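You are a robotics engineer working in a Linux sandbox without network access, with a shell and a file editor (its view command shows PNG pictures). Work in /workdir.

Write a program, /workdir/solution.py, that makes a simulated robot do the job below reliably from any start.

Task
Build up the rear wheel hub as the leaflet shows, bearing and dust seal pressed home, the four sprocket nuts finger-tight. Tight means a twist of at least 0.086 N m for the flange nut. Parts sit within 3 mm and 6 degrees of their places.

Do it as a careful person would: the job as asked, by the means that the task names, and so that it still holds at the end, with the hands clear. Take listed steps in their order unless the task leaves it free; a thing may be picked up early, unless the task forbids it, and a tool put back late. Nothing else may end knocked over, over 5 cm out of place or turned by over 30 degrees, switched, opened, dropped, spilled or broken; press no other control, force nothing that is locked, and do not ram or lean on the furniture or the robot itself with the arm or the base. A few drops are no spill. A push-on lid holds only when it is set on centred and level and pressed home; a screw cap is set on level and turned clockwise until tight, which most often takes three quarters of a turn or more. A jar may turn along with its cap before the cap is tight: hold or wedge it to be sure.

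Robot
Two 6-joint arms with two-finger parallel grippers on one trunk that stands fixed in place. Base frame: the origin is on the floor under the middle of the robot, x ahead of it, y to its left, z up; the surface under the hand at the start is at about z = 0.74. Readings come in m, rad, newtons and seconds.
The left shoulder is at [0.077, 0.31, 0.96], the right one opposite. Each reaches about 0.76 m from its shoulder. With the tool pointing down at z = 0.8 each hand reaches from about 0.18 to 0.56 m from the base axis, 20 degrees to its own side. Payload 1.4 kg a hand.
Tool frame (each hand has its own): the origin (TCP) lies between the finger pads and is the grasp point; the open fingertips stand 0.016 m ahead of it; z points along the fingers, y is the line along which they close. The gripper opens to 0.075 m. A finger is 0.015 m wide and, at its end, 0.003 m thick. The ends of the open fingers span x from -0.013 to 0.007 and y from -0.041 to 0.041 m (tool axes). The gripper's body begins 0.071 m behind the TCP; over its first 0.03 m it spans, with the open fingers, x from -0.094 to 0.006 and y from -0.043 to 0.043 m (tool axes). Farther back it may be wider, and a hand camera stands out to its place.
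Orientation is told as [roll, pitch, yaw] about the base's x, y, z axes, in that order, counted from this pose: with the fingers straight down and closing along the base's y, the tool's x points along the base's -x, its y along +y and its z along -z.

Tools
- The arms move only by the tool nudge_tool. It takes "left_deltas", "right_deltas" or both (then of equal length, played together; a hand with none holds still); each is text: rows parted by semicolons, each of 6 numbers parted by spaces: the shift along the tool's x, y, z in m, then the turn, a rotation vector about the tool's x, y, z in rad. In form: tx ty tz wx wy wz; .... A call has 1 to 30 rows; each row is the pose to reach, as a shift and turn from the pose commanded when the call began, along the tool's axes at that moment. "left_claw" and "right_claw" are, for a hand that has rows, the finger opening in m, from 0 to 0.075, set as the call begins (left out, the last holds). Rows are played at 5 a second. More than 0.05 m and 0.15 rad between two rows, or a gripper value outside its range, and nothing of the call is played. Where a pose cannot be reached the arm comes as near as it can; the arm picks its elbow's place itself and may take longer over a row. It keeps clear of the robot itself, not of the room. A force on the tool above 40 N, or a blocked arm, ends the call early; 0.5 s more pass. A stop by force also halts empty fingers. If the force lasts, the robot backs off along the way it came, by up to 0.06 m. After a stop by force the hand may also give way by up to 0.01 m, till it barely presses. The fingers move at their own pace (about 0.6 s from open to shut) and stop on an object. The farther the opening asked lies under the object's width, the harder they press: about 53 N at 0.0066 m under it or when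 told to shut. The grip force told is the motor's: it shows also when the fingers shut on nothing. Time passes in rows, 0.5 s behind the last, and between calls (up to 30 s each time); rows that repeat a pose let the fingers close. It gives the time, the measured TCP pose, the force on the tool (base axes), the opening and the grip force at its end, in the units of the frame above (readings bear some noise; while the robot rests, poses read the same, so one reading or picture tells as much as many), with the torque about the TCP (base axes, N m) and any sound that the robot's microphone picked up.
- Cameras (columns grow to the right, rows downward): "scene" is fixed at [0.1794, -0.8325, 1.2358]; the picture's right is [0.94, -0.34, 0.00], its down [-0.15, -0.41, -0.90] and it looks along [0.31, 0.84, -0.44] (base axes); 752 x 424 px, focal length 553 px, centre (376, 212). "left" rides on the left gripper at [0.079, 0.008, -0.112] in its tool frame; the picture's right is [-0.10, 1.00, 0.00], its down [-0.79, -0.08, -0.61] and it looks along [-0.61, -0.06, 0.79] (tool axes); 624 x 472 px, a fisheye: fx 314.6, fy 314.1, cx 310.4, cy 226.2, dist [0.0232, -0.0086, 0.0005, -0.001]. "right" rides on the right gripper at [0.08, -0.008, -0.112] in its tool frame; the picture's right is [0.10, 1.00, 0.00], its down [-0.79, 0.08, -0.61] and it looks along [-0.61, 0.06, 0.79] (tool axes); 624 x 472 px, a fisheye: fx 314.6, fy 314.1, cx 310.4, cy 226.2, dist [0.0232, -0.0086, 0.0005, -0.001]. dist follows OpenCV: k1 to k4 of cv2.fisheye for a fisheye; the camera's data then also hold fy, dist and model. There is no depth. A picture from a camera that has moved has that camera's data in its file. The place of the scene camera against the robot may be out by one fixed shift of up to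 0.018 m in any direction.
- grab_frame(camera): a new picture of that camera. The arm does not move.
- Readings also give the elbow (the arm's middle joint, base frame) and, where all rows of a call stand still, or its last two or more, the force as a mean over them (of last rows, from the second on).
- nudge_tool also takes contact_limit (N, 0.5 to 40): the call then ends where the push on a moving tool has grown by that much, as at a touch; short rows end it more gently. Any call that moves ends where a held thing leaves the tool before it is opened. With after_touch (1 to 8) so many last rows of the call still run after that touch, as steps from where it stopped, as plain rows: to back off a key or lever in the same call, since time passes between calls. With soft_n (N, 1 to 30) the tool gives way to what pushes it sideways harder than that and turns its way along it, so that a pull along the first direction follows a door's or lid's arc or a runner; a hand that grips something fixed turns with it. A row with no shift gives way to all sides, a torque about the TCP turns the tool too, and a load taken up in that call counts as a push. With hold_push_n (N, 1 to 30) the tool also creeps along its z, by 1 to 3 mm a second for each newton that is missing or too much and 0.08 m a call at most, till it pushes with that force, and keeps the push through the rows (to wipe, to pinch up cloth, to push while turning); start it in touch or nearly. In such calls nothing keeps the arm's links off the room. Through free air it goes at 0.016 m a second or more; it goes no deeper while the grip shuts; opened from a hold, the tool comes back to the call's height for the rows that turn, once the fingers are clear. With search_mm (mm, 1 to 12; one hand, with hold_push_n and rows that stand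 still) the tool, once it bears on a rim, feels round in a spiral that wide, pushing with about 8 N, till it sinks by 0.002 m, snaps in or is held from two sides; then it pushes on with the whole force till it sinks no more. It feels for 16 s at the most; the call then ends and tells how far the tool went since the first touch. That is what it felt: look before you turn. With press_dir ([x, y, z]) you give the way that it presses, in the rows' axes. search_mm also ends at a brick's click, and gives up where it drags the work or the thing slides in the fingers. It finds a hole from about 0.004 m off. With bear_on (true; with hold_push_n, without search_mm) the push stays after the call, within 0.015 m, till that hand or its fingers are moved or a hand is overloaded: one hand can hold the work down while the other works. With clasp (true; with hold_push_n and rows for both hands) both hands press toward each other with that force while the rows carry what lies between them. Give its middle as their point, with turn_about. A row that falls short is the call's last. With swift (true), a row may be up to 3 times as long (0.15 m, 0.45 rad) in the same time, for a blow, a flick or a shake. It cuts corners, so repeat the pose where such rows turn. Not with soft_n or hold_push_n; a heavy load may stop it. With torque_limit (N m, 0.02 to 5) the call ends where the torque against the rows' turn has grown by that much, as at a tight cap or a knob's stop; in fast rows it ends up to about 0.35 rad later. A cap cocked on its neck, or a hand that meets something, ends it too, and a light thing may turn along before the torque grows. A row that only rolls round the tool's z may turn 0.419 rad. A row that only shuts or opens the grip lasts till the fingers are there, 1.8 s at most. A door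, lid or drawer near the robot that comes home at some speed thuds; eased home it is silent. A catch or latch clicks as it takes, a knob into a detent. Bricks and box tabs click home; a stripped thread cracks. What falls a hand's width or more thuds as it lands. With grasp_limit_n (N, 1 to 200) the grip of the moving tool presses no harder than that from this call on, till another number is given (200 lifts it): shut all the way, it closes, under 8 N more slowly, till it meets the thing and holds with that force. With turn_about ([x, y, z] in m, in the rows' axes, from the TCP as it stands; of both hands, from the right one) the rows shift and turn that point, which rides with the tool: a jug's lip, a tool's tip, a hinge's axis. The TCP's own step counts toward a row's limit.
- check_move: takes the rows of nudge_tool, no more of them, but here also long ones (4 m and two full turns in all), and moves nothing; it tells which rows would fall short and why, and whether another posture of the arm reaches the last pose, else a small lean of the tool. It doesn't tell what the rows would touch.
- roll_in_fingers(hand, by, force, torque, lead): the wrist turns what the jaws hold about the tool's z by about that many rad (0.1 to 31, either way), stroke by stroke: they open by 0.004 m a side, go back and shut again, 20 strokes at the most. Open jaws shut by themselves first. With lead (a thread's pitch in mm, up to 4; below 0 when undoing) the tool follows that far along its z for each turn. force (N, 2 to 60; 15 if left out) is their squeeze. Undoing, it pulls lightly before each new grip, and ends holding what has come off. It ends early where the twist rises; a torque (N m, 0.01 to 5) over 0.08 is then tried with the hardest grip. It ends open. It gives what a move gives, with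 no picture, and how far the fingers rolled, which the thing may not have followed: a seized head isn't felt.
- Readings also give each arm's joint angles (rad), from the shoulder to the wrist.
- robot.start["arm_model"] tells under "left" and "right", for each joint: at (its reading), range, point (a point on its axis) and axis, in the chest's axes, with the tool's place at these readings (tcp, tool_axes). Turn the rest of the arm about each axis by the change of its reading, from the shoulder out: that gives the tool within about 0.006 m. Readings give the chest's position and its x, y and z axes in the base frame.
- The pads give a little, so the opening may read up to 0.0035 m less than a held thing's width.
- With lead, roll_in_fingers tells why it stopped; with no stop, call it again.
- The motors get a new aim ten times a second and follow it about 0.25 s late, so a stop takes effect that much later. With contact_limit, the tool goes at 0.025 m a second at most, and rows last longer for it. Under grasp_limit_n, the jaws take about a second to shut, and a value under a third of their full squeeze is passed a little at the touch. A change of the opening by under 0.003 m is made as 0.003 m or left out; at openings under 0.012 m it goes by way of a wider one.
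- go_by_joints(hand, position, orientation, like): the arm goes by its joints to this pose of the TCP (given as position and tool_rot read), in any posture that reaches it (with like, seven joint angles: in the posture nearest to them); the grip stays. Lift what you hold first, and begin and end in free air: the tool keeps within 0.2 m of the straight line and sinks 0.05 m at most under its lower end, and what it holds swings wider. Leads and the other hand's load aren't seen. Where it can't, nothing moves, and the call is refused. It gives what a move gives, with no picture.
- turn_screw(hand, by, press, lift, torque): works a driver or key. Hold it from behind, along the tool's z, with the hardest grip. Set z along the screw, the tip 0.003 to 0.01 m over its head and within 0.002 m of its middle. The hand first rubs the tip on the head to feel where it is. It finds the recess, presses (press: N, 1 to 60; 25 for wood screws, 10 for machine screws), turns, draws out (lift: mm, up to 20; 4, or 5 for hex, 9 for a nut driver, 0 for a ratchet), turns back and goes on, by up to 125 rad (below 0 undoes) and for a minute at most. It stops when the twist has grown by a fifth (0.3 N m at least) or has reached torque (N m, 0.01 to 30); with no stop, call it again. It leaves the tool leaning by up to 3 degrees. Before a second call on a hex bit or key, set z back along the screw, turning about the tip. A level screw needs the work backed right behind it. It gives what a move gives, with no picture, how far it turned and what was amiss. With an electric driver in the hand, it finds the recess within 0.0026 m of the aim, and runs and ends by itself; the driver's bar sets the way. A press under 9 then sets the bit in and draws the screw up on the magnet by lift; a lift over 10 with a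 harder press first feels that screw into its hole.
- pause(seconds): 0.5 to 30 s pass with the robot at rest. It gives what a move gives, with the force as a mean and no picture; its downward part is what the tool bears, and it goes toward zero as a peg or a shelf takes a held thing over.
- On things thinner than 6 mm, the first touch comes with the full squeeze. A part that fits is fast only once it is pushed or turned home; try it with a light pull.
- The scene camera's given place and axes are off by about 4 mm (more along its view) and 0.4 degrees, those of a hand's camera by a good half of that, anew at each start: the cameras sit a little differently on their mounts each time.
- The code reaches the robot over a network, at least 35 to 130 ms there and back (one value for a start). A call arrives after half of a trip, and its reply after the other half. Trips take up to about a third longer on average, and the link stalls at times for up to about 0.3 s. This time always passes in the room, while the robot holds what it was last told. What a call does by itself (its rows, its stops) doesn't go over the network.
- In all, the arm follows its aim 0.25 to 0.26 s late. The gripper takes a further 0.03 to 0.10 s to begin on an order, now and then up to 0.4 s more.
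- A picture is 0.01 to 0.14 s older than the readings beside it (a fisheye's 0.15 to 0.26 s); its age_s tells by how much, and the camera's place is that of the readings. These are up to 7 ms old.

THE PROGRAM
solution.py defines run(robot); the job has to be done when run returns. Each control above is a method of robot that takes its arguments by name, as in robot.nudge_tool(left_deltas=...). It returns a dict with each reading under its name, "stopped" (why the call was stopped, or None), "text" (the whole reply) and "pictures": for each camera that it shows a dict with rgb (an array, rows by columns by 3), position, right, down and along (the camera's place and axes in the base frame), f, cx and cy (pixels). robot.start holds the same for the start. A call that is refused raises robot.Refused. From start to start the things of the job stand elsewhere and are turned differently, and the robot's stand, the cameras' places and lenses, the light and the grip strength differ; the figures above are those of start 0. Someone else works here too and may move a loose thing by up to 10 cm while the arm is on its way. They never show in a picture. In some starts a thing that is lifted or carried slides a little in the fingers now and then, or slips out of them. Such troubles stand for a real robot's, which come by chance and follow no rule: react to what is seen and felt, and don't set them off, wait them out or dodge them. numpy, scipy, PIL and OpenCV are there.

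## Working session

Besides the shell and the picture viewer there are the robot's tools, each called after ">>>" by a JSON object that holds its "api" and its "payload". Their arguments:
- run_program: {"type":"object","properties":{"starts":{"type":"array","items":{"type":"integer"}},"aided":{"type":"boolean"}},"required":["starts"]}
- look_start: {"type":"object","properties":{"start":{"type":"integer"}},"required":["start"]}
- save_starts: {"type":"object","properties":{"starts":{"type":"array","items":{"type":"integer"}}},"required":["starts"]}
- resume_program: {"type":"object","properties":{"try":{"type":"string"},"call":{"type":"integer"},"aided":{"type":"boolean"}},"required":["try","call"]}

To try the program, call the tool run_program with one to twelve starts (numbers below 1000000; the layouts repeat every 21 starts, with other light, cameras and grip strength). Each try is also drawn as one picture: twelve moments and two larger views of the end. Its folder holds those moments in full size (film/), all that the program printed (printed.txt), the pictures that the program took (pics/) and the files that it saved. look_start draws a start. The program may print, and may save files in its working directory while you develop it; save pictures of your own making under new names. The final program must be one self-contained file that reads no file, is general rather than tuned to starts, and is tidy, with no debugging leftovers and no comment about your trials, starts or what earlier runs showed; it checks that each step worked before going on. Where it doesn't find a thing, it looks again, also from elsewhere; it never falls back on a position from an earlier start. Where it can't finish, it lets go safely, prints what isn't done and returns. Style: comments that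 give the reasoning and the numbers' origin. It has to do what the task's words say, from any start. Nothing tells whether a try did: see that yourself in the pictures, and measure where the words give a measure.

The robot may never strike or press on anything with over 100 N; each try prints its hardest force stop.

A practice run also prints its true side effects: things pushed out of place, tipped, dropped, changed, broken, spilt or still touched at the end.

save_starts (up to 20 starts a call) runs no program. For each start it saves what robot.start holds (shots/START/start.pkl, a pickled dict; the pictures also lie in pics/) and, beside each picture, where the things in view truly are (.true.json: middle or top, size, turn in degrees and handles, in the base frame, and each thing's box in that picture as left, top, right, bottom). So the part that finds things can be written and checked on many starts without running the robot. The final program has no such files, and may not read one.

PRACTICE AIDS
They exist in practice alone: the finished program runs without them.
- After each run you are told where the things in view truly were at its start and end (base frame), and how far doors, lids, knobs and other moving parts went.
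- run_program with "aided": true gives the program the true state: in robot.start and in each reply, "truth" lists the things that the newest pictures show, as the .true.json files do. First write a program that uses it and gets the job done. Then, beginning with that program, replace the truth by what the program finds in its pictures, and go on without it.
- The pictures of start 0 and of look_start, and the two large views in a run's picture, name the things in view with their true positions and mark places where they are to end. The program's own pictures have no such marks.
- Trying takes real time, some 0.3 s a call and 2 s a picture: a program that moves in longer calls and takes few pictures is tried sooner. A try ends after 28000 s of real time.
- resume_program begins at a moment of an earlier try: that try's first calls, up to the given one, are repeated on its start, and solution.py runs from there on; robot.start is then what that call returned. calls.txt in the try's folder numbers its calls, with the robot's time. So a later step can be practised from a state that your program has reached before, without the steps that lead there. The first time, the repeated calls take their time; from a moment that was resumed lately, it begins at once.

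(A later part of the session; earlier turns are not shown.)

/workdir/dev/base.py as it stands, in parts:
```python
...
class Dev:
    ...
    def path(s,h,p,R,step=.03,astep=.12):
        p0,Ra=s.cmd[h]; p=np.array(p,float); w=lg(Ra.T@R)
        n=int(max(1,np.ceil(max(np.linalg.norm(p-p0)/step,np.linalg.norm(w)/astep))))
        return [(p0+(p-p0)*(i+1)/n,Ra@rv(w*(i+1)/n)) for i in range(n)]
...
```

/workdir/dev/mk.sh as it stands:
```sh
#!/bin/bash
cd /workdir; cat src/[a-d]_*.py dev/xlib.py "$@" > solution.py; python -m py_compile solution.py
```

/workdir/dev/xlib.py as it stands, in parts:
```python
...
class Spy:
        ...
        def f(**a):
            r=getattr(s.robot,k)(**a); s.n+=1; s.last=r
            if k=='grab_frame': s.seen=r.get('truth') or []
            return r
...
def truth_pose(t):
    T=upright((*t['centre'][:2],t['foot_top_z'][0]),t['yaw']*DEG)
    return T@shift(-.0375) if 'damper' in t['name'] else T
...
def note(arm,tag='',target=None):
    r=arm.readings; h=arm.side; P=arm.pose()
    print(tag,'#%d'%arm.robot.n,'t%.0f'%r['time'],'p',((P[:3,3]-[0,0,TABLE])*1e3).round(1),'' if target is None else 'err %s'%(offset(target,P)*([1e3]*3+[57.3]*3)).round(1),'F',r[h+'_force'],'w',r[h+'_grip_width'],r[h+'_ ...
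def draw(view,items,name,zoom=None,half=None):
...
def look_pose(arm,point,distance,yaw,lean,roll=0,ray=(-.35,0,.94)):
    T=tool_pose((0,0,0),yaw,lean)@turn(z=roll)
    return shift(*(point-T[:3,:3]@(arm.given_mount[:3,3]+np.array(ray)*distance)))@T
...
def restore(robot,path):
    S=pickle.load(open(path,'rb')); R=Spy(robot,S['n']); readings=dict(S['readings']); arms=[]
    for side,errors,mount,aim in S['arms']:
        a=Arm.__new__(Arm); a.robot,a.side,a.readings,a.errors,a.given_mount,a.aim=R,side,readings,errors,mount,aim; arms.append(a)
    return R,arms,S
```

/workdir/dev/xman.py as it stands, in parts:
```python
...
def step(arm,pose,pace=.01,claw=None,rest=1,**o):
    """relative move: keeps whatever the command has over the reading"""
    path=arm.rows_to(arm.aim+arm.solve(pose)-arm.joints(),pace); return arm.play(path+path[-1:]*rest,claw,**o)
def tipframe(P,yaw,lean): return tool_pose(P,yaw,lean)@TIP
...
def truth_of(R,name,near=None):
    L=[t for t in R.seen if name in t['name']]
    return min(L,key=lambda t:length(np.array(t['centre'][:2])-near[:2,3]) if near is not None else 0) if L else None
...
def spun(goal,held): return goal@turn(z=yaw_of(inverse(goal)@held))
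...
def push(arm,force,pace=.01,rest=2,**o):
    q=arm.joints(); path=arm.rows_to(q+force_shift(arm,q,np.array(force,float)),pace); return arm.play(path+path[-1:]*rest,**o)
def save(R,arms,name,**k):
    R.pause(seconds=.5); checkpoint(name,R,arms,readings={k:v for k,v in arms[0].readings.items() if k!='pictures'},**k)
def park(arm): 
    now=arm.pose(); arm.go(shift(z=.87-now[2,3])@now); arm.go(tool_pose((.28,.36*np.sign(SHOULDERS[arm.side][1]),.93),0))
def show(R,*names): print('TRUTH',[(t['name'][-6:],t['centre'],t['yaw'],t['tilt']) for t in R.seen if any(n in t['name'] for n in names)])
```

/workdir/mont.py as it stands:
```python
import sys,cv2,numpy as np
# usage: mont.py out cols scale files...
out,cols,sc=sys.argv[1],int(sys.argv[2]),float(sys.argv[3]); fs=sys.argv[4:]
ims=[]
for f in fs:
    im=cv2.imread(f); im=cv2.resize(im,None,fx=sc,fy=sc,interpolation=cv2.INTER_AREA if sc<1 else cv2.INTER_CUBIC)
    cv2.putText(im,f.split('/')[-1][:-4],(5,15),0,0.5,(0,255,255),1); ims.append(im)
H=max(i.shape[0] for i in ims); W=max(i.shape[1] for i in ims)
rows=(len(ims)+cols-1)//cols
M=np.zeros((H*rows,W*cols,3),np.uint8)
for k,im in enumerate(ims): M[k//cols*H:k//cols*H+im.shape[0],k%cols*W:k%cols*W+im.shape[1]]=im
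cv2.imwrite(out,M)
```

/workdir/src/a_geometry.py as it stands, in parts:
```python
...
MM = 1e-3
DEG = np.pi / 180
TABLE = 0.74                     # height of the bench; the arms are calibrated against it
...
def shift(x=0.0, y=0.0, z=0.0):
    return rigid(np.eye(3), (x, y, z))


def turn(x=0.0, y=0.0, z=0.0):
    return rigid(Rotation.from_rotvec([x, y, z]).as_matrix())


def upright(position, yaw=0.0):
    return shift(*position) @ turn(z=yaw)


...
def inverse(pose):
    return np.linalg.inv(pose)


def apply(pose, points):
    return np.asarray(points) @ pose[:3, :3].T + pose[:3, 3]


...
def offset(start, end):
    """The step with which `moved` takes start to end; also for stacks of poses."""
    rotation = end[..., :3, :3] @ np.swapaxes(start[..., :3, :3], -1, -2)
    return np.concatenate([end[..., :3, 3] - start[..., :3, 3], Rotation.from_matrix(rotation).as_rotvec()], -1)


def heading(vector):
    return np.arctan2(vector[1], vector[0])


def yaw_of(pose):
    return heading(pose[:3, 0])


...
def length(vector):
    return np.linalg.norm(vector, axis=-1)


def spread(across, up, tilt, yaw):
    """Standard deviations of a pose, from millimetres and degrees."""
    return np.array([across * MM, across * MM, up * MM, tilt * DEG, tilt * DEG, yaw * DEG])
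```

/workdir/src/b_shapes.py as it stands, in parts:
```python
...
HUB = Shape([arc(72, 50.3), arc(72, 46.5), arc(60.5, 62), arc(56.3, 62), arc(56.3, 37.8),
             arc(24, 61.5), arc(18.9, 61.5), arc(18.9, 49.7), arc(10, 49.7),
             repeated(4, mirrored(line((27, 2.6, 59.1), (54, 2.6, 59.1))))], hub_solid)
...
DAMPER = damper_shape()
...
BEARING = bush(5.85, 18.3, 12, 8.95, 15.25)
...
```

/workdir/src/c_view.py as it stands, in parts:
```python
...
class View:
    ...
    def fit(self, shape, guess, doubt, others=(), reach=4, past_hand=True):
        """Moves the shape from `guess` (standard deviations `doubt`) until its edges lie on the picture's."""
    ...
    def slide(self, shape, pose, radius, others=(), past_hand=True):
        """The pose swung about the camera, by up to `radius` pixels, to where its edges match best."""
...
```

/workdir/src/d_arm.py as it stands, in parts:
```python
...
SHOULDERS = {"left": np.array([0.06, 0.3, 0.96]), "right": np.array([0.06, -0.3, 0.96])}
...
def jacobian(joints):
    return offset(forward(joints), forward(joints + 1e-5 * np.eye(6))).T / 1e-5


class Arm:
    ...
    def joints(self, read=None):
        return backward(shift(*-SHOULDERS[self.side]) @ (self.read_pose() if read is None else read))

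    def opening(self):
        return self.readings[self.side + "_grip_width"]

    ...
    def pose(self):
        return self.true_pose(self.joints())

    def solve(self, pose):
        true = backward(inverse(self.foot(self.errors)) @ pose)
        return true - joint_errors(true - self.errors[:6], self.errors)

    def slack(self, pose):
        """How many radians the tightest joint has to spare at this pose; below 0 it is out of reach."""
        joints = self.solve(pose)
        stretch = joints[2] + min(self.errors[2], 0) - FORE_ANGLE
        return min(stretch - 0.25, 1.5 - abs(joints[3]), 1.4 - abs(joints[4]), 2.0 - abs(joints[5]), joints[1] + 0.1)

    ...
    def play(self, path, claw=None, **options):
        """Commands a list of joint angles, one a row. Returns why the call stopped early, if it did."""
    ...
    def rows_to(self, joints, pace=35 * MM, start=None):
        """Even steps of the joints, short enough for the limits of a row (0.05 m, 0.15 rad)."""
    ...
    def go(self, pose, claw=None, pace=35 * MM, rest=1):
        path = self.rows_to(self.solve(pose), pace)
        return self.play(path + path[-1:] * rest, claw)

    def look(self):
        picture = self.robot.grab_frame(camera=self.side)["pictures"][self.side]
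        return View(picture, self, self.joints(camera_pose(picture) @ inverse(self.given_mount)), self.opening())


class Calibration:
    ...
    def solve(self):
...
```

View /workdir/v/m.png

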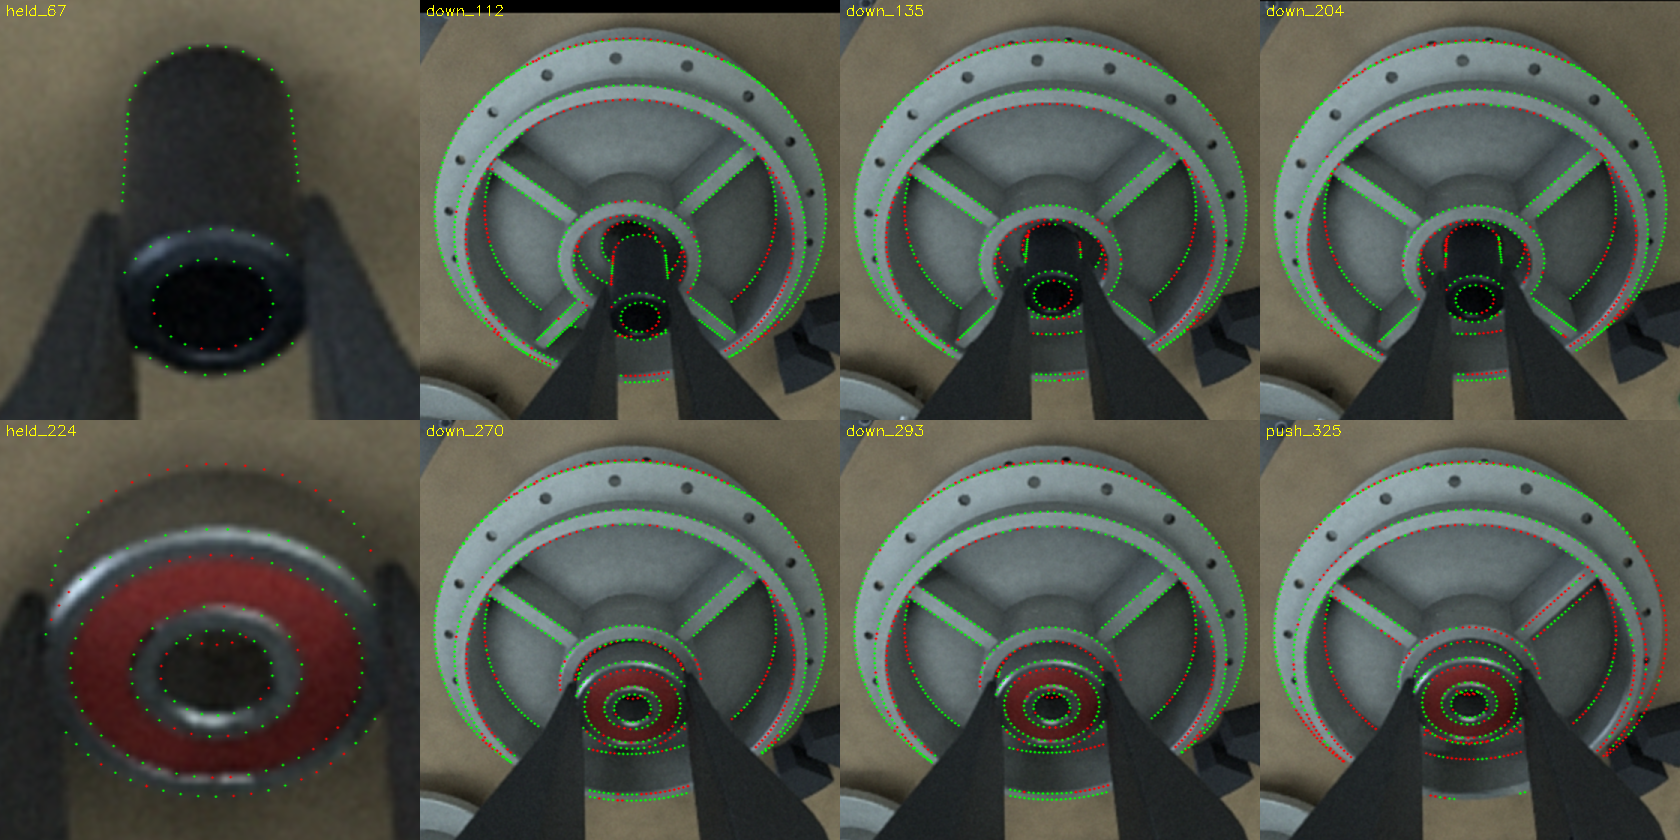

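```bash
cd /workdir
cat > dev/x4.py <<'E'
def run(robot):
    R,arms,S=restore(robot,'/workdir/runs/012_start19/cal.pkl'); arm=arms[0]; hub=S['hub']; az=heading(hub[:3,3]-SHOULDERS['left'])
    def where():
        v=arm.look(); f=v.fit(HUB,hub,spread(5,5,1,3),reach=7); return hub@inverse(f.pose)@v.tool,v.joints
    for lean in (.12,.35):
      G=tipframe(apply(hub,(0,0,.085)),az,lean); q=arm.solve(G); arm.go(shift(z=.03)@G); d=q-arm.solve(shift(z=.012)@G); print('q',q.round(2),'d',(d*1e3).round(0))
      for nm,side,prof in (('fast',.015,[0,0,1,1]),('slow',.015,[0,0,.35,.65,.85,1,1]),('slower',.015,[0,0,.3,.5,.65,.8,.9,.95,1,1,1]),('plain',0,[0,0,.35,.65,.85,1,1])):
        D=d+side*np.array([1,0,0,0,-1.5,1.5]); E=[]; Q=[]
        for k in range(6):
            dx=np.random.default_rng(k).normal(0,.0015,3); Gk=shift(*dx)@G; qk=arm.solve(Gk)
            arm.play([qk-D*(1-s) for s in prof]); W,qq=where(); E.append(offset(Gk,W)*([1e3]*3+[57.3]*3)); Q.append((qk-qq)*1e3)
        E=np.array(E); print(lean,nm,'mean',E.mean(0).round(1),'sd',E.std(0).round(2),'lag',np.mean(Q,0).round(1),np.std(Q,0).round(1))
E
dev/mk.sh dev/xman.py dev/x4.py
```

```text
(no output)
```

>>> {"api": "resume_program", "payload": {"try": "012_start19", "call": 45}}

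```text
start 19: the program ran to its end; ended at 193 s after 98 calls; force stops 0; side effects: none; picture: runs/013_start19/film.png
truly, at the start (base frame, m): rear wheel hub middle [0.407, -0.015, 0.771], turned 0.0 degrees; black distance tube middle [0.483, 0.241, 0.757], turned -138.0 degrees; rubber damper middle [0.397, 0.28, 0.751], turned -27.0 degrees; rubber damper middle [0.742, 0.263, 0.751], turned 23.0 degrees; rubber damper middle [0.539, 0.121, 0.751], turned 96.0 degrees; rubber damper middle [0.543, -0.009, 0.751], turned 16.0 degrees; sprocket carrier middle [0.417, -0.23, 0.761], turned -71.0 degrees; chain sprocket middle [0.603, -0.225, 0.752], turned -70.0 degrees; silver axle collar middle [0.608, 0.148, 0.751], turned 170.0 degrees; wheel bearing middle [0.433, 0.13, 0.746], turned 49.0 degrees; green dust seal middle [0.652, -0.017, 0.744], turned -64.0 degrees; flange nut middle [0.408, -0.356, 0.746], turned 152.0 degrees; flange nut middle [0.471, -0.443, 0.746], turned 110.0 degrees; flange nut middle [0.591, -0.387, 0.746], turned 75.0 degrees; flange nut middle [0.405, -0.43, 0.746], turned 59.0 degrees
truly, at the end (base frame, m): rear wheel hub middle [0.407, -0.015, 0.771], turned 0.0 degrees; black distance tube middle [0.483, 0.241, 0.757], turned -138.0 degrees; rubber damper middle [0.397, 0.28, 0.751], turned -27.0 degrees; rubber damper middle [0.742, 0.263, 0.751], turned 23.0 degrees; rubber damper middle [0.539, 0.121, 0.751], turned 96.0 degrees; rubber damper middle [0.543, -0.009, 0.751], turned 16.0 degrees; sprocket carrier middle [0.417, -0.23, 0.761], turned -71.0 degrees; chain sprocket middle [0.603, -0.225, 0.752], turned -70.0 degrees; silver axle collar middle [0.608, 0.148, 0.751], turned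 170.0 degrees; wheel bearing middle [0.433, 0.13, 0.746], turned 49.0 degrees; green dust seal middle [0.652, -0.017, 0.744], turned -64.0 degrees; flange nut middle [0.408, -0.356, 0.746], turned 152.0 degrees; flange nut middle [0.471, -0.443, 0.746], turned 110.0 degrees; flange nut middle [0.591, -0.387, 0.746], turned 75.0 degrees; flange nut middle [0.405, -0.43, 0.746], turned 59.0 degrees; rear hub leaflet middle [0.795, -0.016, 0.873], turned -91.0 degrees
q [-0.74  0.94  0.98  1.1   0.01  0.02] d [ -1.   7.  35. -42.  -0.  -1.]
0.12 fast mean [-2.1 -3.7 -0.3 -0.1  0.5 -0.2] sd [1.1  0.6  2.24 0.22 0.23 0.08] lag [ 3.5 -5.9 11.9 -7.  -3.3  2.3] [0.8 3.9 7.3 4.2 1.6 1.2]
0.12 slow mean [-1.7 -2.9  0.2 -0.   0.6 -0.1] sd [0.47 0.33 1.58 0.04 0.08 0.13] lag [ 1.8 -5.3 12.3 -9.1 -5.1  2.3] [0.7 3.  7.1 5.5 0.7 1.7]
0.12 slower mean [-1.6 -3.   1.  -0.1  0.6  0. ] sd [0.48 0.41 1.28 0.09 0.15 0.07] lag [  1.4  -5.8  16.5 -12.7  -5.3   4.4] [0.7 2.7 3.2 2.8 0.8 1. ]
0.12 plain mean [ 0.1 -1.2  0.8  0.1  0.7 -0. ] sd [1.11 0.85 2.21 0.15 0.17 0.05] lag [ -0.9  -9.5  22.4 -17.9  -5.6  -0.6] [1.2 4.3 3.6 2.4 0.3 1.8]
q [-0.74  0.68  1.46  0.65  0.01  0.02] d [ -1.  15.  24. -40.  -0.  -1.]
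0.35 fast mean [-2.  -3.3  3.7 -0.3  0.1 -0.2] sd [0.75 0.59 1.02 0.1  0.04 0.07] lag [ 3.2  3.9  9.7 -9.8 -2.3  3. ] [1.7 2.4 2.1 2.2 0.9 2.1]
0.35 slow mean [-2.1 -3.2  2.3 -0.4  0.4 -0.3] sd [0.65 0.19 1.32 0.12 0.09 0.12] lag [  1.5   0.1  10.9 -10.   -6.9   1.3] [1.4 1.9 3.9 3.6 1.9 2.2]
0.35 slower mean [-2.3 -2.8  2.3 -0.2  0.5 -0.2] sd [0.41 0.51 1.05 0.12 0.07 0.09] lag [  2.3  -0.1  11.5 -12.8  -5.5   2.6] [0.7 2.2 3.1 3.  1.8 1.9]
0.35 plain mean [-0.6 -1.3  3.2 -0.3  0.3 -0.3] sd [1.   1.03 1.33 0.12 0.12 0.03] lag [ -1.    3.3   8.8 -10.3  -6.4  -3.6] [1.6 3.1 3.2 1.6 0.7 2.1]
```

```bash
cd /workdir
cat >> dev/xman.py <<'E'
def run_in(arm,q,drop=.012):
    J=np.linalg.inv(jacobian(q)); out=turn(z=q[0])[:3,:3]
    D=max((J@np.r_[0,0,-drop,out@[0,a,0]] for a in (-.02,0,.02)),key=lambda d:abs(d[1:4]).min())
    return D+J@np.r_[0,0,0,out@[-.035,0,0]]*1+J@np.r_[0,0,0,0,0,.0]
def arrive(arm,pose,trim,drop=.012,claw=None):
    q=arm.solve(pose); D=run_in(arm,q,drop)
    if abs(D[5])<.015: D[5]=.02
    q=q+trim; first=arm.rows_to(q-D,.02)
    arm.play(first+[q-D*(1-s) for s in (0,.35,.65,.85,1,1)],claw)
def align(arm,shape,grip,base,place,trim,tol=.6*MM,roundp=True,tag='al',tries=5,**k):
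    target=(spun(base@place,arm.pose()@grip) if roundp else base@place)@inverse(grip)
    for n in range(tries):
        arrive(arm,target,trim)
        v,f,b=sense(arm,shape,grip,base,tag=tag if n==tries-1 else None,**k); goal=b.pose@place; base=b.pose
        if roundp: goal=spun(goal,f.pose)
        e=offset(f.pose,goal); print('  err',(e*([1e3]*3+[57.3]*3)).round(1),'m %.2f %.2f'%(f.match,b.match))
        if length(e[:2])<tol and -3*MM<e[2]<1.5*MM and length(e[3:])<1.2*DEG: break
        new=goal@inverse(f.pose)@v.tool; trim=trim+(arm.solve(target)-v.joints)*(1 if n==0 else .7); target=new
    return inverse(v.tool)@f.pose,b.pose,trim
def on_ray(v,P,z): return shift(*(P[:3,3]-v.eye)*((z-v.eye[2])/(P[2,3]-v.eye[2])-1))@P
def pick(arm,shape,P,point,yaw,lean,width,claw=0,roundp=True,z0=TABLE,gap=.016,**o):
    G=lambda P:tipframe(apply(P,point),yaw if roundp else yaw+yaw_of(P),lean)
    up=shift(z=shape.height-point[2]+.010); trim=np.zeros(6)
    arm.go(shift(z=.86-G(P)[2,3]+.0)@G(P),claw=min(width+gap,.075)); arrive(arm,up@G(P),trim); trim=arm.solve(up@G(P))-arm.joints()
    for k in range(4):
        v=arm.look(); f=v.fit(shape,v.slide(shape,P,25 if k==0 else 4),spread(3,2,.3,6)); P=on_ray(v,upright(f.pose[:3,3],yaw_of(f.pose)),z0)
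        e=offset(v.tool,G(P)); print('  see',(f.pose[:3,3]*1e3).round(1),'m %.2f'%f.match,'err',(e*([1e3]*3+[57.3]*3)).round(1))
        if k and length(e[:2])<1.5*MM and abs(e[2])<1*MM or k==3: break
        if k: trim=trim+.8*(arm.solve(last)-v.joints)
        last=G(P); arrive(arm,last,trim,drop=.010)
    arm.play([arm.aim]*7,claw,**o); v=arm.look(); f=v.fit(shape,P,spread(2,2,.5,5),reach=5); H=on_ray(v,f.pose,z0); grip=inverse(v.tool)@H
    print('  held w',arm.opening(),arm.readings[arm.side+'_grip_force'],'moved',(offset(P,H)*([1e3]*3+[57.3]*3)).round(1),'dz %.1f m %.2f'%((f.pose[2,3]-z0)*1e3,f.match)); draw(v,[(shape,f.pose)],'held_%d.png'%arm.robot.n)
    return grip,trim
def sense(arm,shape,grip,base,others=(),doubt=spread(1.5,1.5,1,3),tag=None,bshape=HUB):
    v=arm.look(); g=v.tool@grip; f=v.fit(shape,g,doubt,[(bshape,base),*others],reach=5); dz=f.pose[2,3]-g[2,3]
    if shape.radius<.03 or shape is DAMPER: f.pose=on_ray(v,f.pose,g[2,3])
    b=v.fit(bshape,v.slide(bshape,base,6,[(shape,f.pose),*others]),spread(3,2,.7,2),[(shape,f.pose),*others],reach=5)
    rel=inverse(b.pose)@f.pose
    if tag:
        print(tag,'#%d'%arm.robot.n,'rel',(rel[:3,3]*1e3).round(1),'tilt',(rel[:2,2]/DEG).round(1),'yaw %.1f'%(yaw_of(rel)/DEG),'slip',(offset(g,f.pose)*([1e3]*3+[57.3]*3)).round(1),'dz %.1f m %.2f %.2f'%(dz*1e3,f.match,b.match),'F',arm.readings[arm.side+'_force'],'w',arm.opening())
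        draw(v,[(shape,f.pose,[(bshape,base),*others]),(bshape,b.pose,[(shape,f.pose),*others])],'%s_%d.png'%(tag.split()[0],arm.robot.n))
    return v,f,b
def lift(arm,z): now=arm.pose(); step(arm,shift(z=z-now[2,3])@now,pace=.015)
E
cat > dev/x5.py <<'E'
def run(robot):
    R,arms,S=restore(robot,'/workdir/runs/012_start19/bearing.pkl'); arm=arms[0]; hub,grip,D=S['hub'],S['grip'],S['D']; az=lambda P:heading(P[:3,3]-SHOULDERS[arm.side])
    T=lambda n:[shift(*D)@truth_pose(t) for t in S['truth'] if n in t['name']]
    grip,hub,trim=align(arm,BEARING,grip,hub,shift(z=.065),np.zeros(6))
    step(arm,shift(z=-.014)@arm.pose(),pace=.003); sense(arm,BEARING,grip,hub,tag='down'); push(arm,(0,0,-6)); sense(arm,BEARING,grip,hub,tag='down'); push(arm,(0,0,0))
    arm.play([arm.aim]*4,.044); lift(arm,.84); arm.play([arm.aim]*2,.02); v=arm.look(); show(R,'bearing')
    G=tipframe(apply(hub,(0,0,.075)),az(hub),.1); G=G@shift(-.003); arrive(arm,G,trim); step(arm,shift(z=-.01)@arm.pose(),pace=.003); note(arm,'touch',G)
    for F in (10,20,26,30,33,36,38):
        s=push(arm,(0,0,-F),pace=.02); note(arm,'F%d'%F,G); v=arm.look(); show(R,'bearing')
        if s or truth_of(R,'bearing')['centre'][2]<.797: break
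    push(arm,(0,0,0),pace=.02); lift(arm,.86); v=arm.look(); show(R,'bearing','hub')
    save(R,arms,'pressed',hub=hub,truth=S['truth'],D=D)
    for P in [T('damper')[k] for k in range(4)]:
        c=apply(P,(.04,0,0)); print('damper',c)
        if length(c[:2]-SHOULDERS['left'][:2])>.53: continue
        best=None
        for a in (-.41,.41):
          for flip in (-1,1):
            for lean in (0,.1,.2,.3):
              for k in range(4):
                point=(.04*np.cos(a),.04*np.sin(a),.015); yaw=a+flip*np.pi/2; place=turn(z=np.pi/4+k*np.pi/2)
                sl=min(arm.slack(tipframe(apply(Q,point),yaw+yaw_of(Q),lean)) for Q in (P,hub@place@shift(z=.075)))
                if k not in S.setdefault('used',[]) and sl>.1 and (best is None or sl-lean*2>best[0]): best=(sl-lean*2,point,yaw,lean,k,place)
        print(best[:5]); _,point,yaw,lean,k,place=best; S['used'].append(k)
        grip,trim=pick(arm,DAMPER,P,point,yaw,lean,.031,roundp=False); lift(arm,.86); Q=hub@place@shift(z=.09)@inverse(grip); arm.go(shift(z=.86-Q[2,3])@Q,pace=.025)
        grip,hub,trim=align(arm,DAMPER,grip,hub,place@shift(z=.065),trim,roundp=False)
        step(arm,shift(z=-.014)@arm.pose(),pace=.003); sense(arm,DAMPER,grip,hub,tag='down'); push(arm,(0,0,-4)); sense(arm,DAMPER,grip,hub,tag='down'); push(arm,(0,0,0))
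        arm.play([arm.aim]*4,.038); lift(arm,.86); arm.look(); show(R,'damper','hub')
    save(R,arms,'dampers',hub=hub,truth=S['truth'],D=D)
E
dev/mk.sh dev/xman.py dev/x5.py
```

```text
(no output)
```

>>> {"api": "resume_program", "payload": {"try": "012_start19", "call": 248, "aided": true}}

```text
start 19: the program ran to its end; ended at 383 s after 86 calls; force stops 0; side effects: none; picture: runs/014_start19/film.png
truly, at the start (base frame, m): rear wheel hub middle [0.407, -0.015, 0.771], turned 0.0 degrees; black distance tube middle [0.483, 0.241, 0.757], turned -138.0 degrees; rubber damper middle [0.397, 0.28, 0.751], turned -27.0 degrees; rubber damper middle [0.742, 0.263, 0.751], turned 23.0 degrees; rubber damper middle [0.539, 0.121, 0.751], turned 96.0 degrees; rubber damper middle [0.543, -0.009, 0.751], turned 16.0 degrees; sprocket carrier middle [0.417, -0.23, 0.761], turned -71.0 degrees; chain sprocket middle [0.603, -0.225, 0.752], turned -70.0 degrees; silver axle collar middle [0.608, 0.148, 0.751], turned 170.0 degrees; wheel bearing middle [0.433, 0.13, 0.746], turned 49.0 degrees; green dust seal middle [0.652, -0.017, 0.744], turned -64.0 degrees; flange nut middle [0.408, -0.356, 0.746], turned 152.0 degrees; flange nut middle [0.471, -0.443, 0.746], turned 110.0 degrees; flange nut middle [0.591, -0.387, 0.746], turned 75.0 degrees; flange nut middle [0.405, -0.43, 0.746], turned 59.0 degrees
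truly, at the end (base frame, m): rear wheel hub middle [0.5, 0.149, 0.771], turned 143.0 degrees; rubber damper middle [0.49, 0.26, 0.751], turned -23.0 degrees; rubber damper middle [0.742, 0.263, 0.751], turned 23.0 degrees; rubber damper middle [0.579, 0.187, 0.751], turned 26.0 degrees; rubber damper middle [0.543, -0.009, 0.751], turned 16.0 degrees; sprocket carrier middle [0.417, -0.23, 0.761], turned -71.0 degrees; chain sprocket middle [0.603, -0.225, 0.752], turned -70.0 degrees; silver axle collar middle [0.608, 0.148, 0.751], turned 170.0 degrees; wheel bearing middle [0.5, 0.149, 0.796], turned 174.0 degrees; green dust seal middle [0.652, -0.017, 0.744], turned -64.0 degrees; flange nut middle [0.408, -0.356, 0.746], turned 152.0 degrees; flange nut middle [0.471, -0.443, 0.746], turned 110.0 degrees; flange nut middle [0.591, -0.387, 0.746], turned 75.0 degrees; flange nut middle [0.405, -0.43, 0.746], turned 59.0 degrees; rear hub leaflet middle [0.795, -0.016, 0.873], turned -91.0 degrees
 -0.2 m 0.21
  err [-0.3 -2.   0.9 -3.5  0.4  0.2] m 0.47 0.71
  err [0.2 4.2 1.3 4.  0.3 0.9] m 0.38 0.72
  err [-1.3 -2.4 -4.2 -2.3  0.  -1. ] m 0.43 0.74
  err [-0.1 -0.1  1.8 -0.9  0.2  0.5] m 0.48 0.71
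al #294 rel [-1.1 -2.5 66.3] tilt [0.8 1.8] yaw 133.5 slip [-0.  -0.3  0.   1.   0.2 -1.8] dz 2.8 m 0.34 0.73 F [-0.8, 1.1, 0.2] w 0.0
  err [ 1.2  2.5 -1.3  1.8 -0.8  1.5] m 0.34 0.73
down #296 rel [-0.4 -0.3 53.1] tilt [ 0.9 -0. ] yaw 134.4 slip [-0.   2.1  0.   1.8  0.1  0.8] dz -2.2 m 0.40 0.70 F [0.2, 0.9, 0.6] w 0.0
down #298 rel [-5.7  3.3 42.9] tilt [ 0.6 -1. ] yaw 133.0 slip [-0.2  1.4  0.   2.  -1.5 -0.5] dz -3.1 m 0.32 0.69 F [-0.2, 0.4, 0.5] w 0.0
TRUTH [('el hub', [0.381, 0.0, 0.776], -1.0, 5), ('damper', [0.49, 0.26, 0.751], -23.0, 0), ('damper', [0.742, 0.263, 0.751], 23.0, 0), ('damper', [0.539, 0.121, 0.751], 96.0, 0), ('damper', [0.543, -0.009, 0.751], 16.0, 0), ('eaflet', [0.795, -0.016, 0.873], -91.0, 0)]
damper [0.7341 0.2555 0.74  ]
damper [0.5285 0.115  0.74  ]
(np.float64(0.166937479505268), (np.float64(0.03668483291266421), np.float64(0.015944373119376916), 0.015), -1.1607963267948966, 0.1, 0)
  see [519.   76.5 733.6] m 0.33 err [-19.    2.8 -45.7   0.4   0.8   1.1]
  see [512.6  74.9 741. ] m 0.36 err [-19.7   2.9 -44.1   0.7   5.5   1.9]
  see [515.6  73.3 739.8] m 0.34 err [-13.6   0.8 -36.5   0.8   4.4   1.6]
  see [516.6  71.  739.9] m 0.32 err [-16.4  -0.9 -47.5   1.    5.7   1.9]
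  held w 0.0 42.3 moved [ 0.6  0.6  0.  -0.1  0.1  0. ] dz -0.6 m 0.30
  err [ 35.4 -20.   98.7  -6.1  -9.9  -2.8] m 0.21 0.21
  err [-1.5 -1.8  1.2 -0.4  0.3 -0.8] m 0.21 0.19
  err [ 2.6  2.  -1.6 -0.2 -1.4  0.6] m 0.22 0.20
  err [ 4.3  0.6  2.7  0.9 -1.6  2.4] m 0.23 0.20
al #325 rel [ 1.8  4.5 63.5] tilt [-0.1 -0.6] yaw 46.6 slip [0.  0.2 0.  0.3 0.4 0.7] dz 0.2 m 0.24 0.19 F [0.1, -2.1, 1.0] w 0.0
  err [-1.8 -4.5  1.5 -0.5  0.  -1.7] m 0.24 0.19
down #327 rel [ 4.5  7.  52.3] tilt [-1.1 -1.2] yaw 46.9 slip [ 0.2  0.5  0.  -0.1  0.2  0.2] dz -1.1 m 0.24 0.20 F [0.2, 0.1, 0.2] w 0.0
down #329 rel [-6.2  7.7 37. ] tilt [-0.  -1.1] yaw 46.6 slip [-0.3 -0.1  0.  -0.2 -0.7 -0.6] dz -0.5 m 0.22 0.20 F [0.4, 0.0, 0.5] w 0.0
TRUTH [('el hub', [0.5, 0.149, 0.771], 143.0, 0), ('damper', [0.49, 0.26, 0.751], -23.0, 0), ('damper', [0.742, 0.263, 0.751], 23.0, 0), ('damper', [0.579, 0.187, 0.751], 26.0, 0), ('damper', [0.543, -0.009, 0.751], 16.0, 0), ('eaflet', [0.795, -0.016, 0.873], -91.0, 0)]
damper [ 0.5352 -0.0168  0.74  ]
CHECKPOINT dampers 334
```

```bash
cd /workdir/runs/014_start19; head -40 printed.txt | cut -c1-200
```

```text
  err [ 0.6 -0.3  4.9 -1.2 -0.6 -0. ] m 0.73 0.70
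  err [-0.3 -0.3 -0.4  0.1  0.   0. ] m 0.68 0.71
down #254 rel [ 0.3  0.2 58.9] tilt [ 0.4 -0.1] yaw 30.6 slip [-0.2  0.2  0.   0.6  0.7 -0. ] dz 1.0 m 0.73 0.71 F [0.5, -0.8, 3.4] w 0.035
down #256 rel [ 0.4  0.1 58.9] tilt [0.  0.1] yaw 30.6 slip [-0.1  0.2  0.   0.4  0.3 -0. ] dz 0.7 m 0.73 0.72 F [1.0, -1.8, 7.1] w 0.035
TRUTH [('earing', [0.407, -0.015, 0.797], 31.0, 0)]
touch #263 t286 p [398.1 -24.4  85.4] err [ 0.2  0.1 -7.1 -0.1 -0.2  0.2] F [1.8, -0.5, -0.3] w 0.02 0.2 
F10 #264 t287 p [396.  -23.3  80.2] err [ -1.9   1.3 -12.3   0.5   0.2   0.1] F [0.2, 0.3, 8.6] w 0.02 0.1 
TRUTH [('earing', [0.407, -0.015, 0.797], 31.0, 0)]
F20 #266 t289 p [395.3 -23.2  77.3] err [ -2.6   1.4 -15.2   0.4   0.4  -0. ] F [-2.4, 2.3, 18.1] w 0.02 0.1 heard: snap
TRUTH [('earing', [0.407, -0.015, 0.796], 31.0, 0)]
TRUTH [('el hub', [0.407, -0.015, 0.771], 0.0, 0), ('earing', [0.407, -0.015, 0.796], 31.0, 0), ('eaflet', [0.795, -0.016, 0.873], -91.0, 0)]
CHECKPOINT pressed 271
damper [0.389  0.2704 0.74  ]
(np.float64(0.3970746263234579), (np.float64(0.03668483291266421), np.float64(0.015944373119376916), 0.015), 1.9807963267948965, 0, 1)
  see [345.5 298.3 747.6] m 0.20 err [-10.2  16.1 -18.4  -0.3  -0.1   2.4]
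  see [341.5 302.4 739.4] m 0.23 err [-2.9 -1.   0.7 -0.2  0.5  0.6]
  see [340.3 300.1 739.1] m 0.21 err [-0.9 -2.2 -1.7  0.3  0.   0.2]
  see [338.2 298.4 739.9] m 0.23 err [-1.6 -1.3 -0.6 -0.3 -0.3  0.6]
  held w 0.0 40.5 moved [-0.1 -0.9  0.  -0.1 -0.4  1.2] dz -0.2 m 0.21
  err [-0.3 -2.   0.9 -3.5  0.4  0.2] m 0.47 0.71
  err [0.2 4.2 1.3 4.  0.3 0.9] m 0.38 0.72
  err [-1.3 -2.4 -4.2 -2.3  0.  -1. ] m 0.43 0.74
  err [-0.1 -0.1  1.8 -0.9  0.2  0.5] m 0.48 0.71
al #294 rel [-1.1 -2.5 66.3] tilt [0.8 1.8] yaw 133.5 slip [-0.  -0.3  0.   1.   0.2 -1.8] dz 2.8 m 0.34 0.73 F [-0.8, 1.1, 0.2] w 0.0
  err [ 1.2  2.5 -1.3  1.8 -0.8  1.5] m 0.34 0.73
down #296 rel [-0.4 -0.3 53.1] tilt [ 0.9 -0. ] yaw 134.4 slip [-0.   2.1  0.   1.8  0.1  0.8] dz -2.2 m 0.40 0.70 F [0.2, 0.9, 0.6] w 0.0
down #298 rel [-5.7  3.3 42.9] tilt [ 0.6 -1. ] yaw 133.0 slip [-0.2  1.4  0.   2.  -1.5 -0.5] dz -3.1 m 0.32 0.69 F [-0.2, 0.4, 0.5] w 0.0
TRUTH [('el hub', [0.381, 0.0, 0.776], -1.0, 5), ('damper', [0.49, 0.26, 0.751], -23.0, 0), ('damper', [0.742, 0.263, 0.751], 23.0, 0), ('damper', [0.539, 0.121, 0.751], 96.0, 0), ('damper', [0.543, -
damper [0.7341 0.2555 0.74  ]
damper [0.5285 0.115  0.74  ]
(np.float64(0.166937479505268), (np.float64(0.03668483291266421), np.float64(0.015944373119376916), 0.015), -1.1607963267948966, 0.1, 0)
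  see [519.   76.5 733.6] m 0.33 err [-19.    2.8 -45.7   0.4   0.8   1.1]
  see [512.6  74.9 741. ] m 0.36 err [-19.7   2.9 -44.1   0.7   5.5   1.9]
  see [515.6  73.3 739.8] m 0.34 err [-13.6   0.8 -36.5   0.8   4.4   1.6]
  see [516.6  71.  739.9] m 0.32 err [-16.4  -0.9 -47.5   1.    5.7   1.9]
  held w 0.0 42.3 moved [ 0.6  0.6  0.  -0.1  0.1  0. ] dz -0.6 m 0.30
  err [ 35.4 -20.   98.7  -6.1  -9.9  -2.8] m 0.21 0.21
  err [-1.5 -1.8  1.2 -0.4  0.3 -0.8] m 0.21 0.19
  err [ 2.6  2.  -1.6 -0.2 -1.4  0.6] m 0.22 0.20
  err [ 4.3  0.6  2.7  0.9 -1.6  2.4] m 0.23 0.20
```

```bash
cd /workdir
cat >> dev/xman.py <<'E'
def clear_of(T,obst,half):
    pts=[(x,s*(half+t),16-r) for s in(-1,1) for r,t in((0,3),(10,5),(25,8),(45,16)) for x in(6,-6-.45*r,-6-.9*r)]+[(-94,s*(half+20),-34) for s in(-1,1)]+[(88+a,b,-122+c) for a in(-20,20) for b in(-20,20) for c in(-20,20)]
    X=apply(T,np.array(pts)*MM); d=X[-8:,2].min()-TABLE
    for c,r,top in obst: d=min(d,np.maximum(length(X[:,:2]-c[:2])-r,X[:,2]-top).min())
    return d
def obstacles(R,D,skip): return [(np.array(t['centre'])+D,max(t['size'][:2])/2*(.85 if 'damper' in t['name'] else 1),t['foot_top_z'][1]) for t in R.seen if t is not skip and 'leaflet' not in t['name']]
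def fetch(R,arm,D,name,near,shape,grips,width,places,claw=0,roundp=True,z0=TABLE,gap=.016,**o):
    """grips: (point,yaw) ; places: world poses"""
    az=heading(near[:3,3]-SHOULDERS[arm.side]); P=near
    for attempt in range(3):
        for lean in (0,.2,.4,.6):
            Q=look_pose(arm,P[:3,3],.27,az,lean)
            if arm.slack(Q)>.05: break
        arm.go(Q); arm.look(); t=truth_of(R,name,P); P=shift(*D)@truth_pose(t); obst=obstacles(R,D,t); best=None
        for point,yaw in grips:
            for lean in (0,.1,.2,.3,.4,.5,.6,.7):
                for k,place in enumerate(places):
                    G=tipframe(apply(P,point),yaw+yaw_of(P),lean)
                    opts=[place@turn(z=a) for a in np.arange(0,6.28,.26)] if roundp else [place]
                    for pl in opts:
                        H=tipframe(apply(pl,point),yaw+yaw_of(pl),lean); sl=min(arm.slack(G),arm.slack(H),arm.slack(shift(z=.03)@H),arm.slack(shift(z=.07)@G))
                        sc=min(sl,.3)-lean-.05*abs(arm.solve(H)[5])-.05*abs(arm.solve(G)[5])
                        if sl>.05 and (best is None or sc>best[0]) and clear_of(G,obst,(width+gap)*500)>.004: best=(sc,point,yaw,lean,k,pl)
                if best and best[3]<=lean: break
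        if best is None: return None
        _,point,yaw,lean,k,pl=best; print(name,'plan',np.round(point,3),'yaw %.2f lean %.1f k %d'%(yaw,lean,k))
        G=tipframe(apply(P,point),yaw+yaw_of(P),lean); arm.go(shift(z=.85-G[2,3])@G); arm.look(); t=truth_of(R,name,P)
        if t is None or length((shift(*D)@truth_pose(t))[:2,3]-P[:2,3])>.004: print('moved'); continue
        grip,trim=pick(arm,shape,P,point,yaw+yaw_of(P)*roundp,lean,width,claw,roundp,z0,gap,**o)
        assert abs(arm.opening()-width)<.004
        return grip,trim,k,pl
def over(arm,grip,goal,z=.855):
    lift(arm,z); Q=goal@inverse(grip); trim=arm.aim-arm.joints(); path=arm.rows_to(arm.solve(shift(z=z-Q[2,3])@Q)+trim,.025); arm.play(path+path[-1:]); return arm.aim-arm.joints()
ROUND=lambda z:[((0,0,z),a) for a in np.arange(0,6.28,.4)]
DG=[((.04*np.cos(a),.04*np.sin(a),.015),a+f*np.pi/2) for a in(-.41,.41) for f in(-1,1)]
E
sed -i 's/arm.go(shift(z=.86-G(P)\[2,3\]+.0)@G(P),claw/arm.go(shift(z=.85-G(P)[2,3]+.0)@G(P),claw/' dev/xman.py
cat > dev/x6.py <<'E'
def run(robot):
    R,arms,S=restore(robot,'/workdir/runs/014_start19/pressed.pkl'); arm=arms[0]; hub,D=S['hub'],S['D']
    T=lambda n:[shift(*D)@truth_pose(t) for t in S['truth'] if n in t['name']]
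    free=[0,1,2,3]; others=[]
    for P in sorted(T('damper'),key=lambda P:P[0,3]):
        places=[turn(z=np.pi/4+k*np.pi/2) for k in free]
        if P[0,3]>.7:
            spot=upright((.38,.27,TABLE)); grip,trim,k,pl=fetch(R,arm,D,'damper',P,DAMPER,DG,.031,[spot@turn(z=a) for a in (0,1.5,3,4.5)],roundp=False)
            trim=over(arm,grip,pl,.83); step(arm,shift(z=.004)@pl@inverse(grip)); step(arm,shift(z=-.003)@pl@inverse(grip)); arm.play([arm.aim]*4,.045); lift(arm,.85); P=pl
        grip,trim,k,pl=fetch(R,arm,D,'damper',P,DAMPER,DG,.031,[hub@p@shift(z=.05) for p in places],roundp=False); place=places[k]; free.pop(k)
        trim=over(arm,grip,hub@place); oth=[(DAMPER,hub@o) for o in others]
        grip,hub,trim=align(arm,DAMPER,grip,hub,place@shift(z=.066),trim,roundp=False,others=oth)
        step(arm,shift(z=-.014)@arm.pose(),pace=.003); sense(arm,DAMPER,grip,hub,oth,tag='down'); push(arm,(0,0,-3)); sense(arm,DAMPER,grip,hub,oth,tag='down'); push(arm,(0,0,0))
        arm.play([arm.aim]*4,.038); lift(arm,.86); arm.look(); print([(t['centre'],t['yaw'],t['tilt']) for t in R.seen if length(np.array(t['centre'][:2])-hub[:2,3])<.07]); others.append(place@shift(z=.038))
    park(arm); save(R,arms,'dampers',hub=hub,truth=S['truth'],D=D)
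E
dev/mk.sh dev/xman.py dev/x6.py
```

```text
(no output)
```

>>> {"api": "resume_program", "payload": {"try": "014_start19", "call": 271, "aided": true}}

```text
start 19: the program crashed; ended at 313 s after 15 calls; force stops 0; side effects: none; picture: runs/015_start19/film.png
truly, at the start (base frame, m): rear wheel hub middle [0.407, -0.015, 0.771], turned 0.0 degrees; black distance tube middle [0.483, 0.241, 0.757], turned -138.0 degrees; rubber damper middle [0.397, 0.28, 0.751], turned -27.0 degrees; rubber damper middle [0.742, 0.263, 0.751], turned 23.0 degrees; rubber damper middle [0.539, 0.121, 0.751], turned 96.0 degrees; rubber damper middle [0.543, -0.009, 0.751], turned 16.0 degrees; sprocket carrier middle [0.417, -0.23, 0.761], turned -71.0 degrees; chain sprocket middle [0.603, -0.225, 0.752], turned -70.0 degrees; silver axle collar middle [0.608, 0.148, 0.751], turned 170.0 degrees; wheel bearing middle [0.433, 0.13, 0.746], turned 49.0 degrees; green dust seal middle [0.652, -0.017, 0.744], turned -64.0 degrees; flange nut middle [0.408, -0.356, 0.746], turned 152.0 degrees; flange nut middle [0.471, -0.443, 0.746], turned 110.0 degrees; flange nut middle [0.591, -0.387, 0.746], turned 75.0 degrees; flange nut middle [0.405, -0.43, 0.746], turned 59.0 degrees
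truly, at the end (base frame, m): rear wheel hub middle [0.407, -0.015, 0.771], turned 0.0 degrees; rubber damper middle [0.49, 0.26, 0.751], turned -24.0 degrees; rubber damper middle [0.742, 0.263, 0.751], turned 23.0 degrees; rubber damper middle [0.539, 0.121, 0.751], turned 96.0 degrees; rubber damper middle [0.543, -0.009, 0.751], turned 16.0 degrees; sprocket carrier middle [0.417, -0.23, 0.761], turned -71.0 degrees; chain sprocket middle [0.603, -0.225, 0.752], turned -70.0 degrees; silver axle collar middle [0.608, 0.148, 0.751], turned 170.0 degrees; wheel bearing middle [0.407, -0.015, 0.796], turned 31.0 degrees; green dust seal middle [0.652, -0.017, 0.744], turned -64.0 degrees; flange nut middle [0.408, -0.356, 0.746], turned 152.0 degrees; flange nut middle [0.471, -0.443, 0.746], turned 110.0 degrees; flange nut middle [0.591, -0.387, 0.746], turned 75.0 degrees; flange nut middle [0.405, -0.43, 0.746], turned 59.0 degrees
damper plan [0.037 0.016 0.015] yaw 1.98 lean 0.0 k 1
  see [346.6 301.  748.4] m 0.19 err [-10.3  20.1 -18.8  -0.3   0.    2. ]
  see [342.2 306.1 741.5] m 0.22 err [-2.4 -0.3 -0.1  0.1  0.1  0.5]
  see [340.3 308.4 740.2] m 0.22 err [-1.   2.  -1.2 -0.2  0.1  0.5]
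  see [338.4 306.3 739.8] m 0.23 err [-1.4 -1.1  1.  -0.1 -0.1  0.7]
  held w 0.0 40.2 moved [ 0.5 -0.4  0.  -0.2 -0.5  0.1] dz -0.2 m 0.19
Traceback (most recent call last):
  File "solution.py", line 772, in run
    grip,trim,k,pl=fetch(R,arm,D,'damper',P,DAMPER,DG,.031,[hub@p@shift(z=.05) for p in places],roundp=False); place=places[k]; free.pop(k)
                   ~~~~~^^^^^^^^^^^^^^^^^^^^^^^^^^^^^^^^^^^^^^^^^^^^^^^^^^^^^^^^^^^^^^^^^^^^^^^^^^^^^^^^^^^^^
  File "solution.py", line 757, in fetch
    assert abs(arm.opening()-width)<.004
           ^^^^^^^^^^^^^^^^^^^^^^^^^^^^^
AssertionError
```

```bash
cd /workdir/runs/015_start19; cat printed.txt | cut -c1-210 | head -70; python ../../mont.py ../../v/m.png 4 .75 $(ls -t held*.png down*.png | tac | sed -n '1p;3,4p;6,7p;9p;11p;13p')
```

```text
damper plan [0.037 0.016 0.015] yaw 1.98 lean 0.0 k 1
  see [346.6 301.  748.4] m 0.19 err [-10.3  20.1 -18.8  -0.3   0.    2. ]
  see [342.2 306.1 741.5] m 0.22 err [-2.4 -0.3 -0.1  0.1  0.1  0.5]
  see [340.3 308.4 740.2] m 0.22 err [-1.   2.  -1.2 -0.2  0.1  0.5]
  see [338.4 306.3 739.8] m 0.23 err [-1.4 -1.1  1.  -0.1 -0.1  0.7]
  held w 0.0 40.2 moved [ 0.5 -0.4  0.  -0.2 -0.5  0.1] dz -0.2 m 0.19
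Traceback (most recent call last):
  File "solution.py", line 772, in run
    grip,trim,k,pl=fetch(R,arm,D,'damper',P,DAMPER,DG,.031,[hub@p@shift(z=.05) for p in places],roundp=False); place=places[k]; free.pop(k)
                   ~~~~~^^^^^^^^^^^^^^^^^^^^^^^^^^^^^^^^^^^^^^^^^^^^^^^^^^^^^^^^^^^^^^^^^^^^^^^^^^^^^^^^^^^^^
  File "solution.py", line 757, in fetch
    assert abs(arm.opening()-width)<.004
           ^^^^^^^^^^^^^^^^^^^^^^^^^^^^^
AssertionErrorls: cannot access 'down*.png': No such file or directory
```

View /workdir/v/m.png

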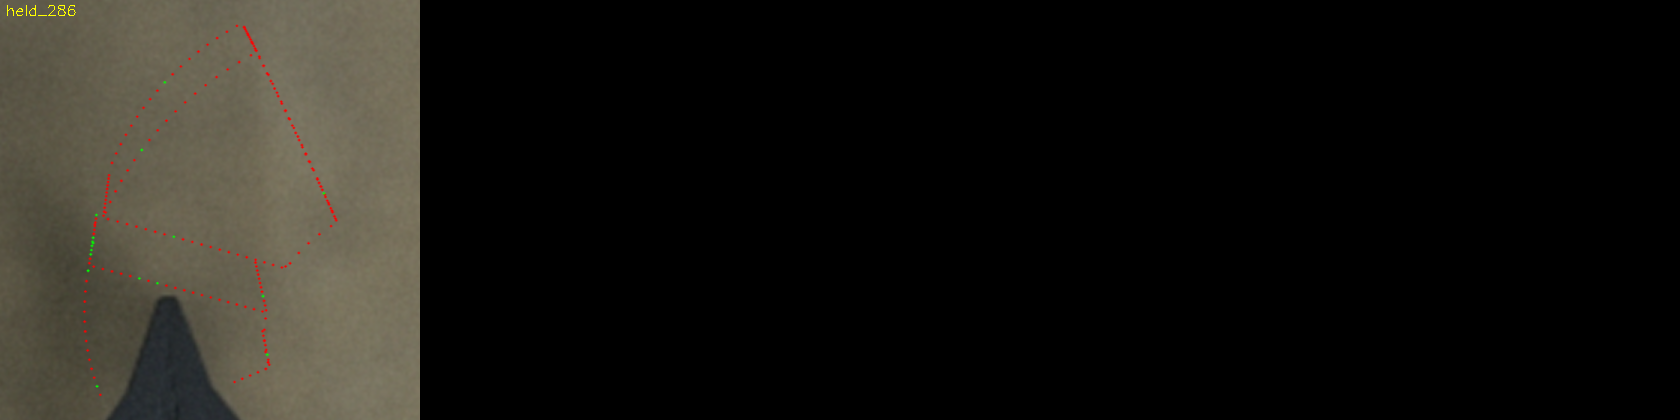

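```bash
cd /workdir && python - <<'E'
s=open('dev/xman.py').read()
s=s.replace("""        if k and length(e[:2])<1.5*MM""","""        if f.match<.45: return None,None
        if k and length(e[:2])<1.5*MM""").replace("""        assert abs(arm.opening()""","""        if grip is None: continue
        assert abs(arm.opening()""")
open('dev/xman.py','w').write(s)
E
dev/mk.sh dev/xman.py dev/x6.py
```

```text
(no output)
```

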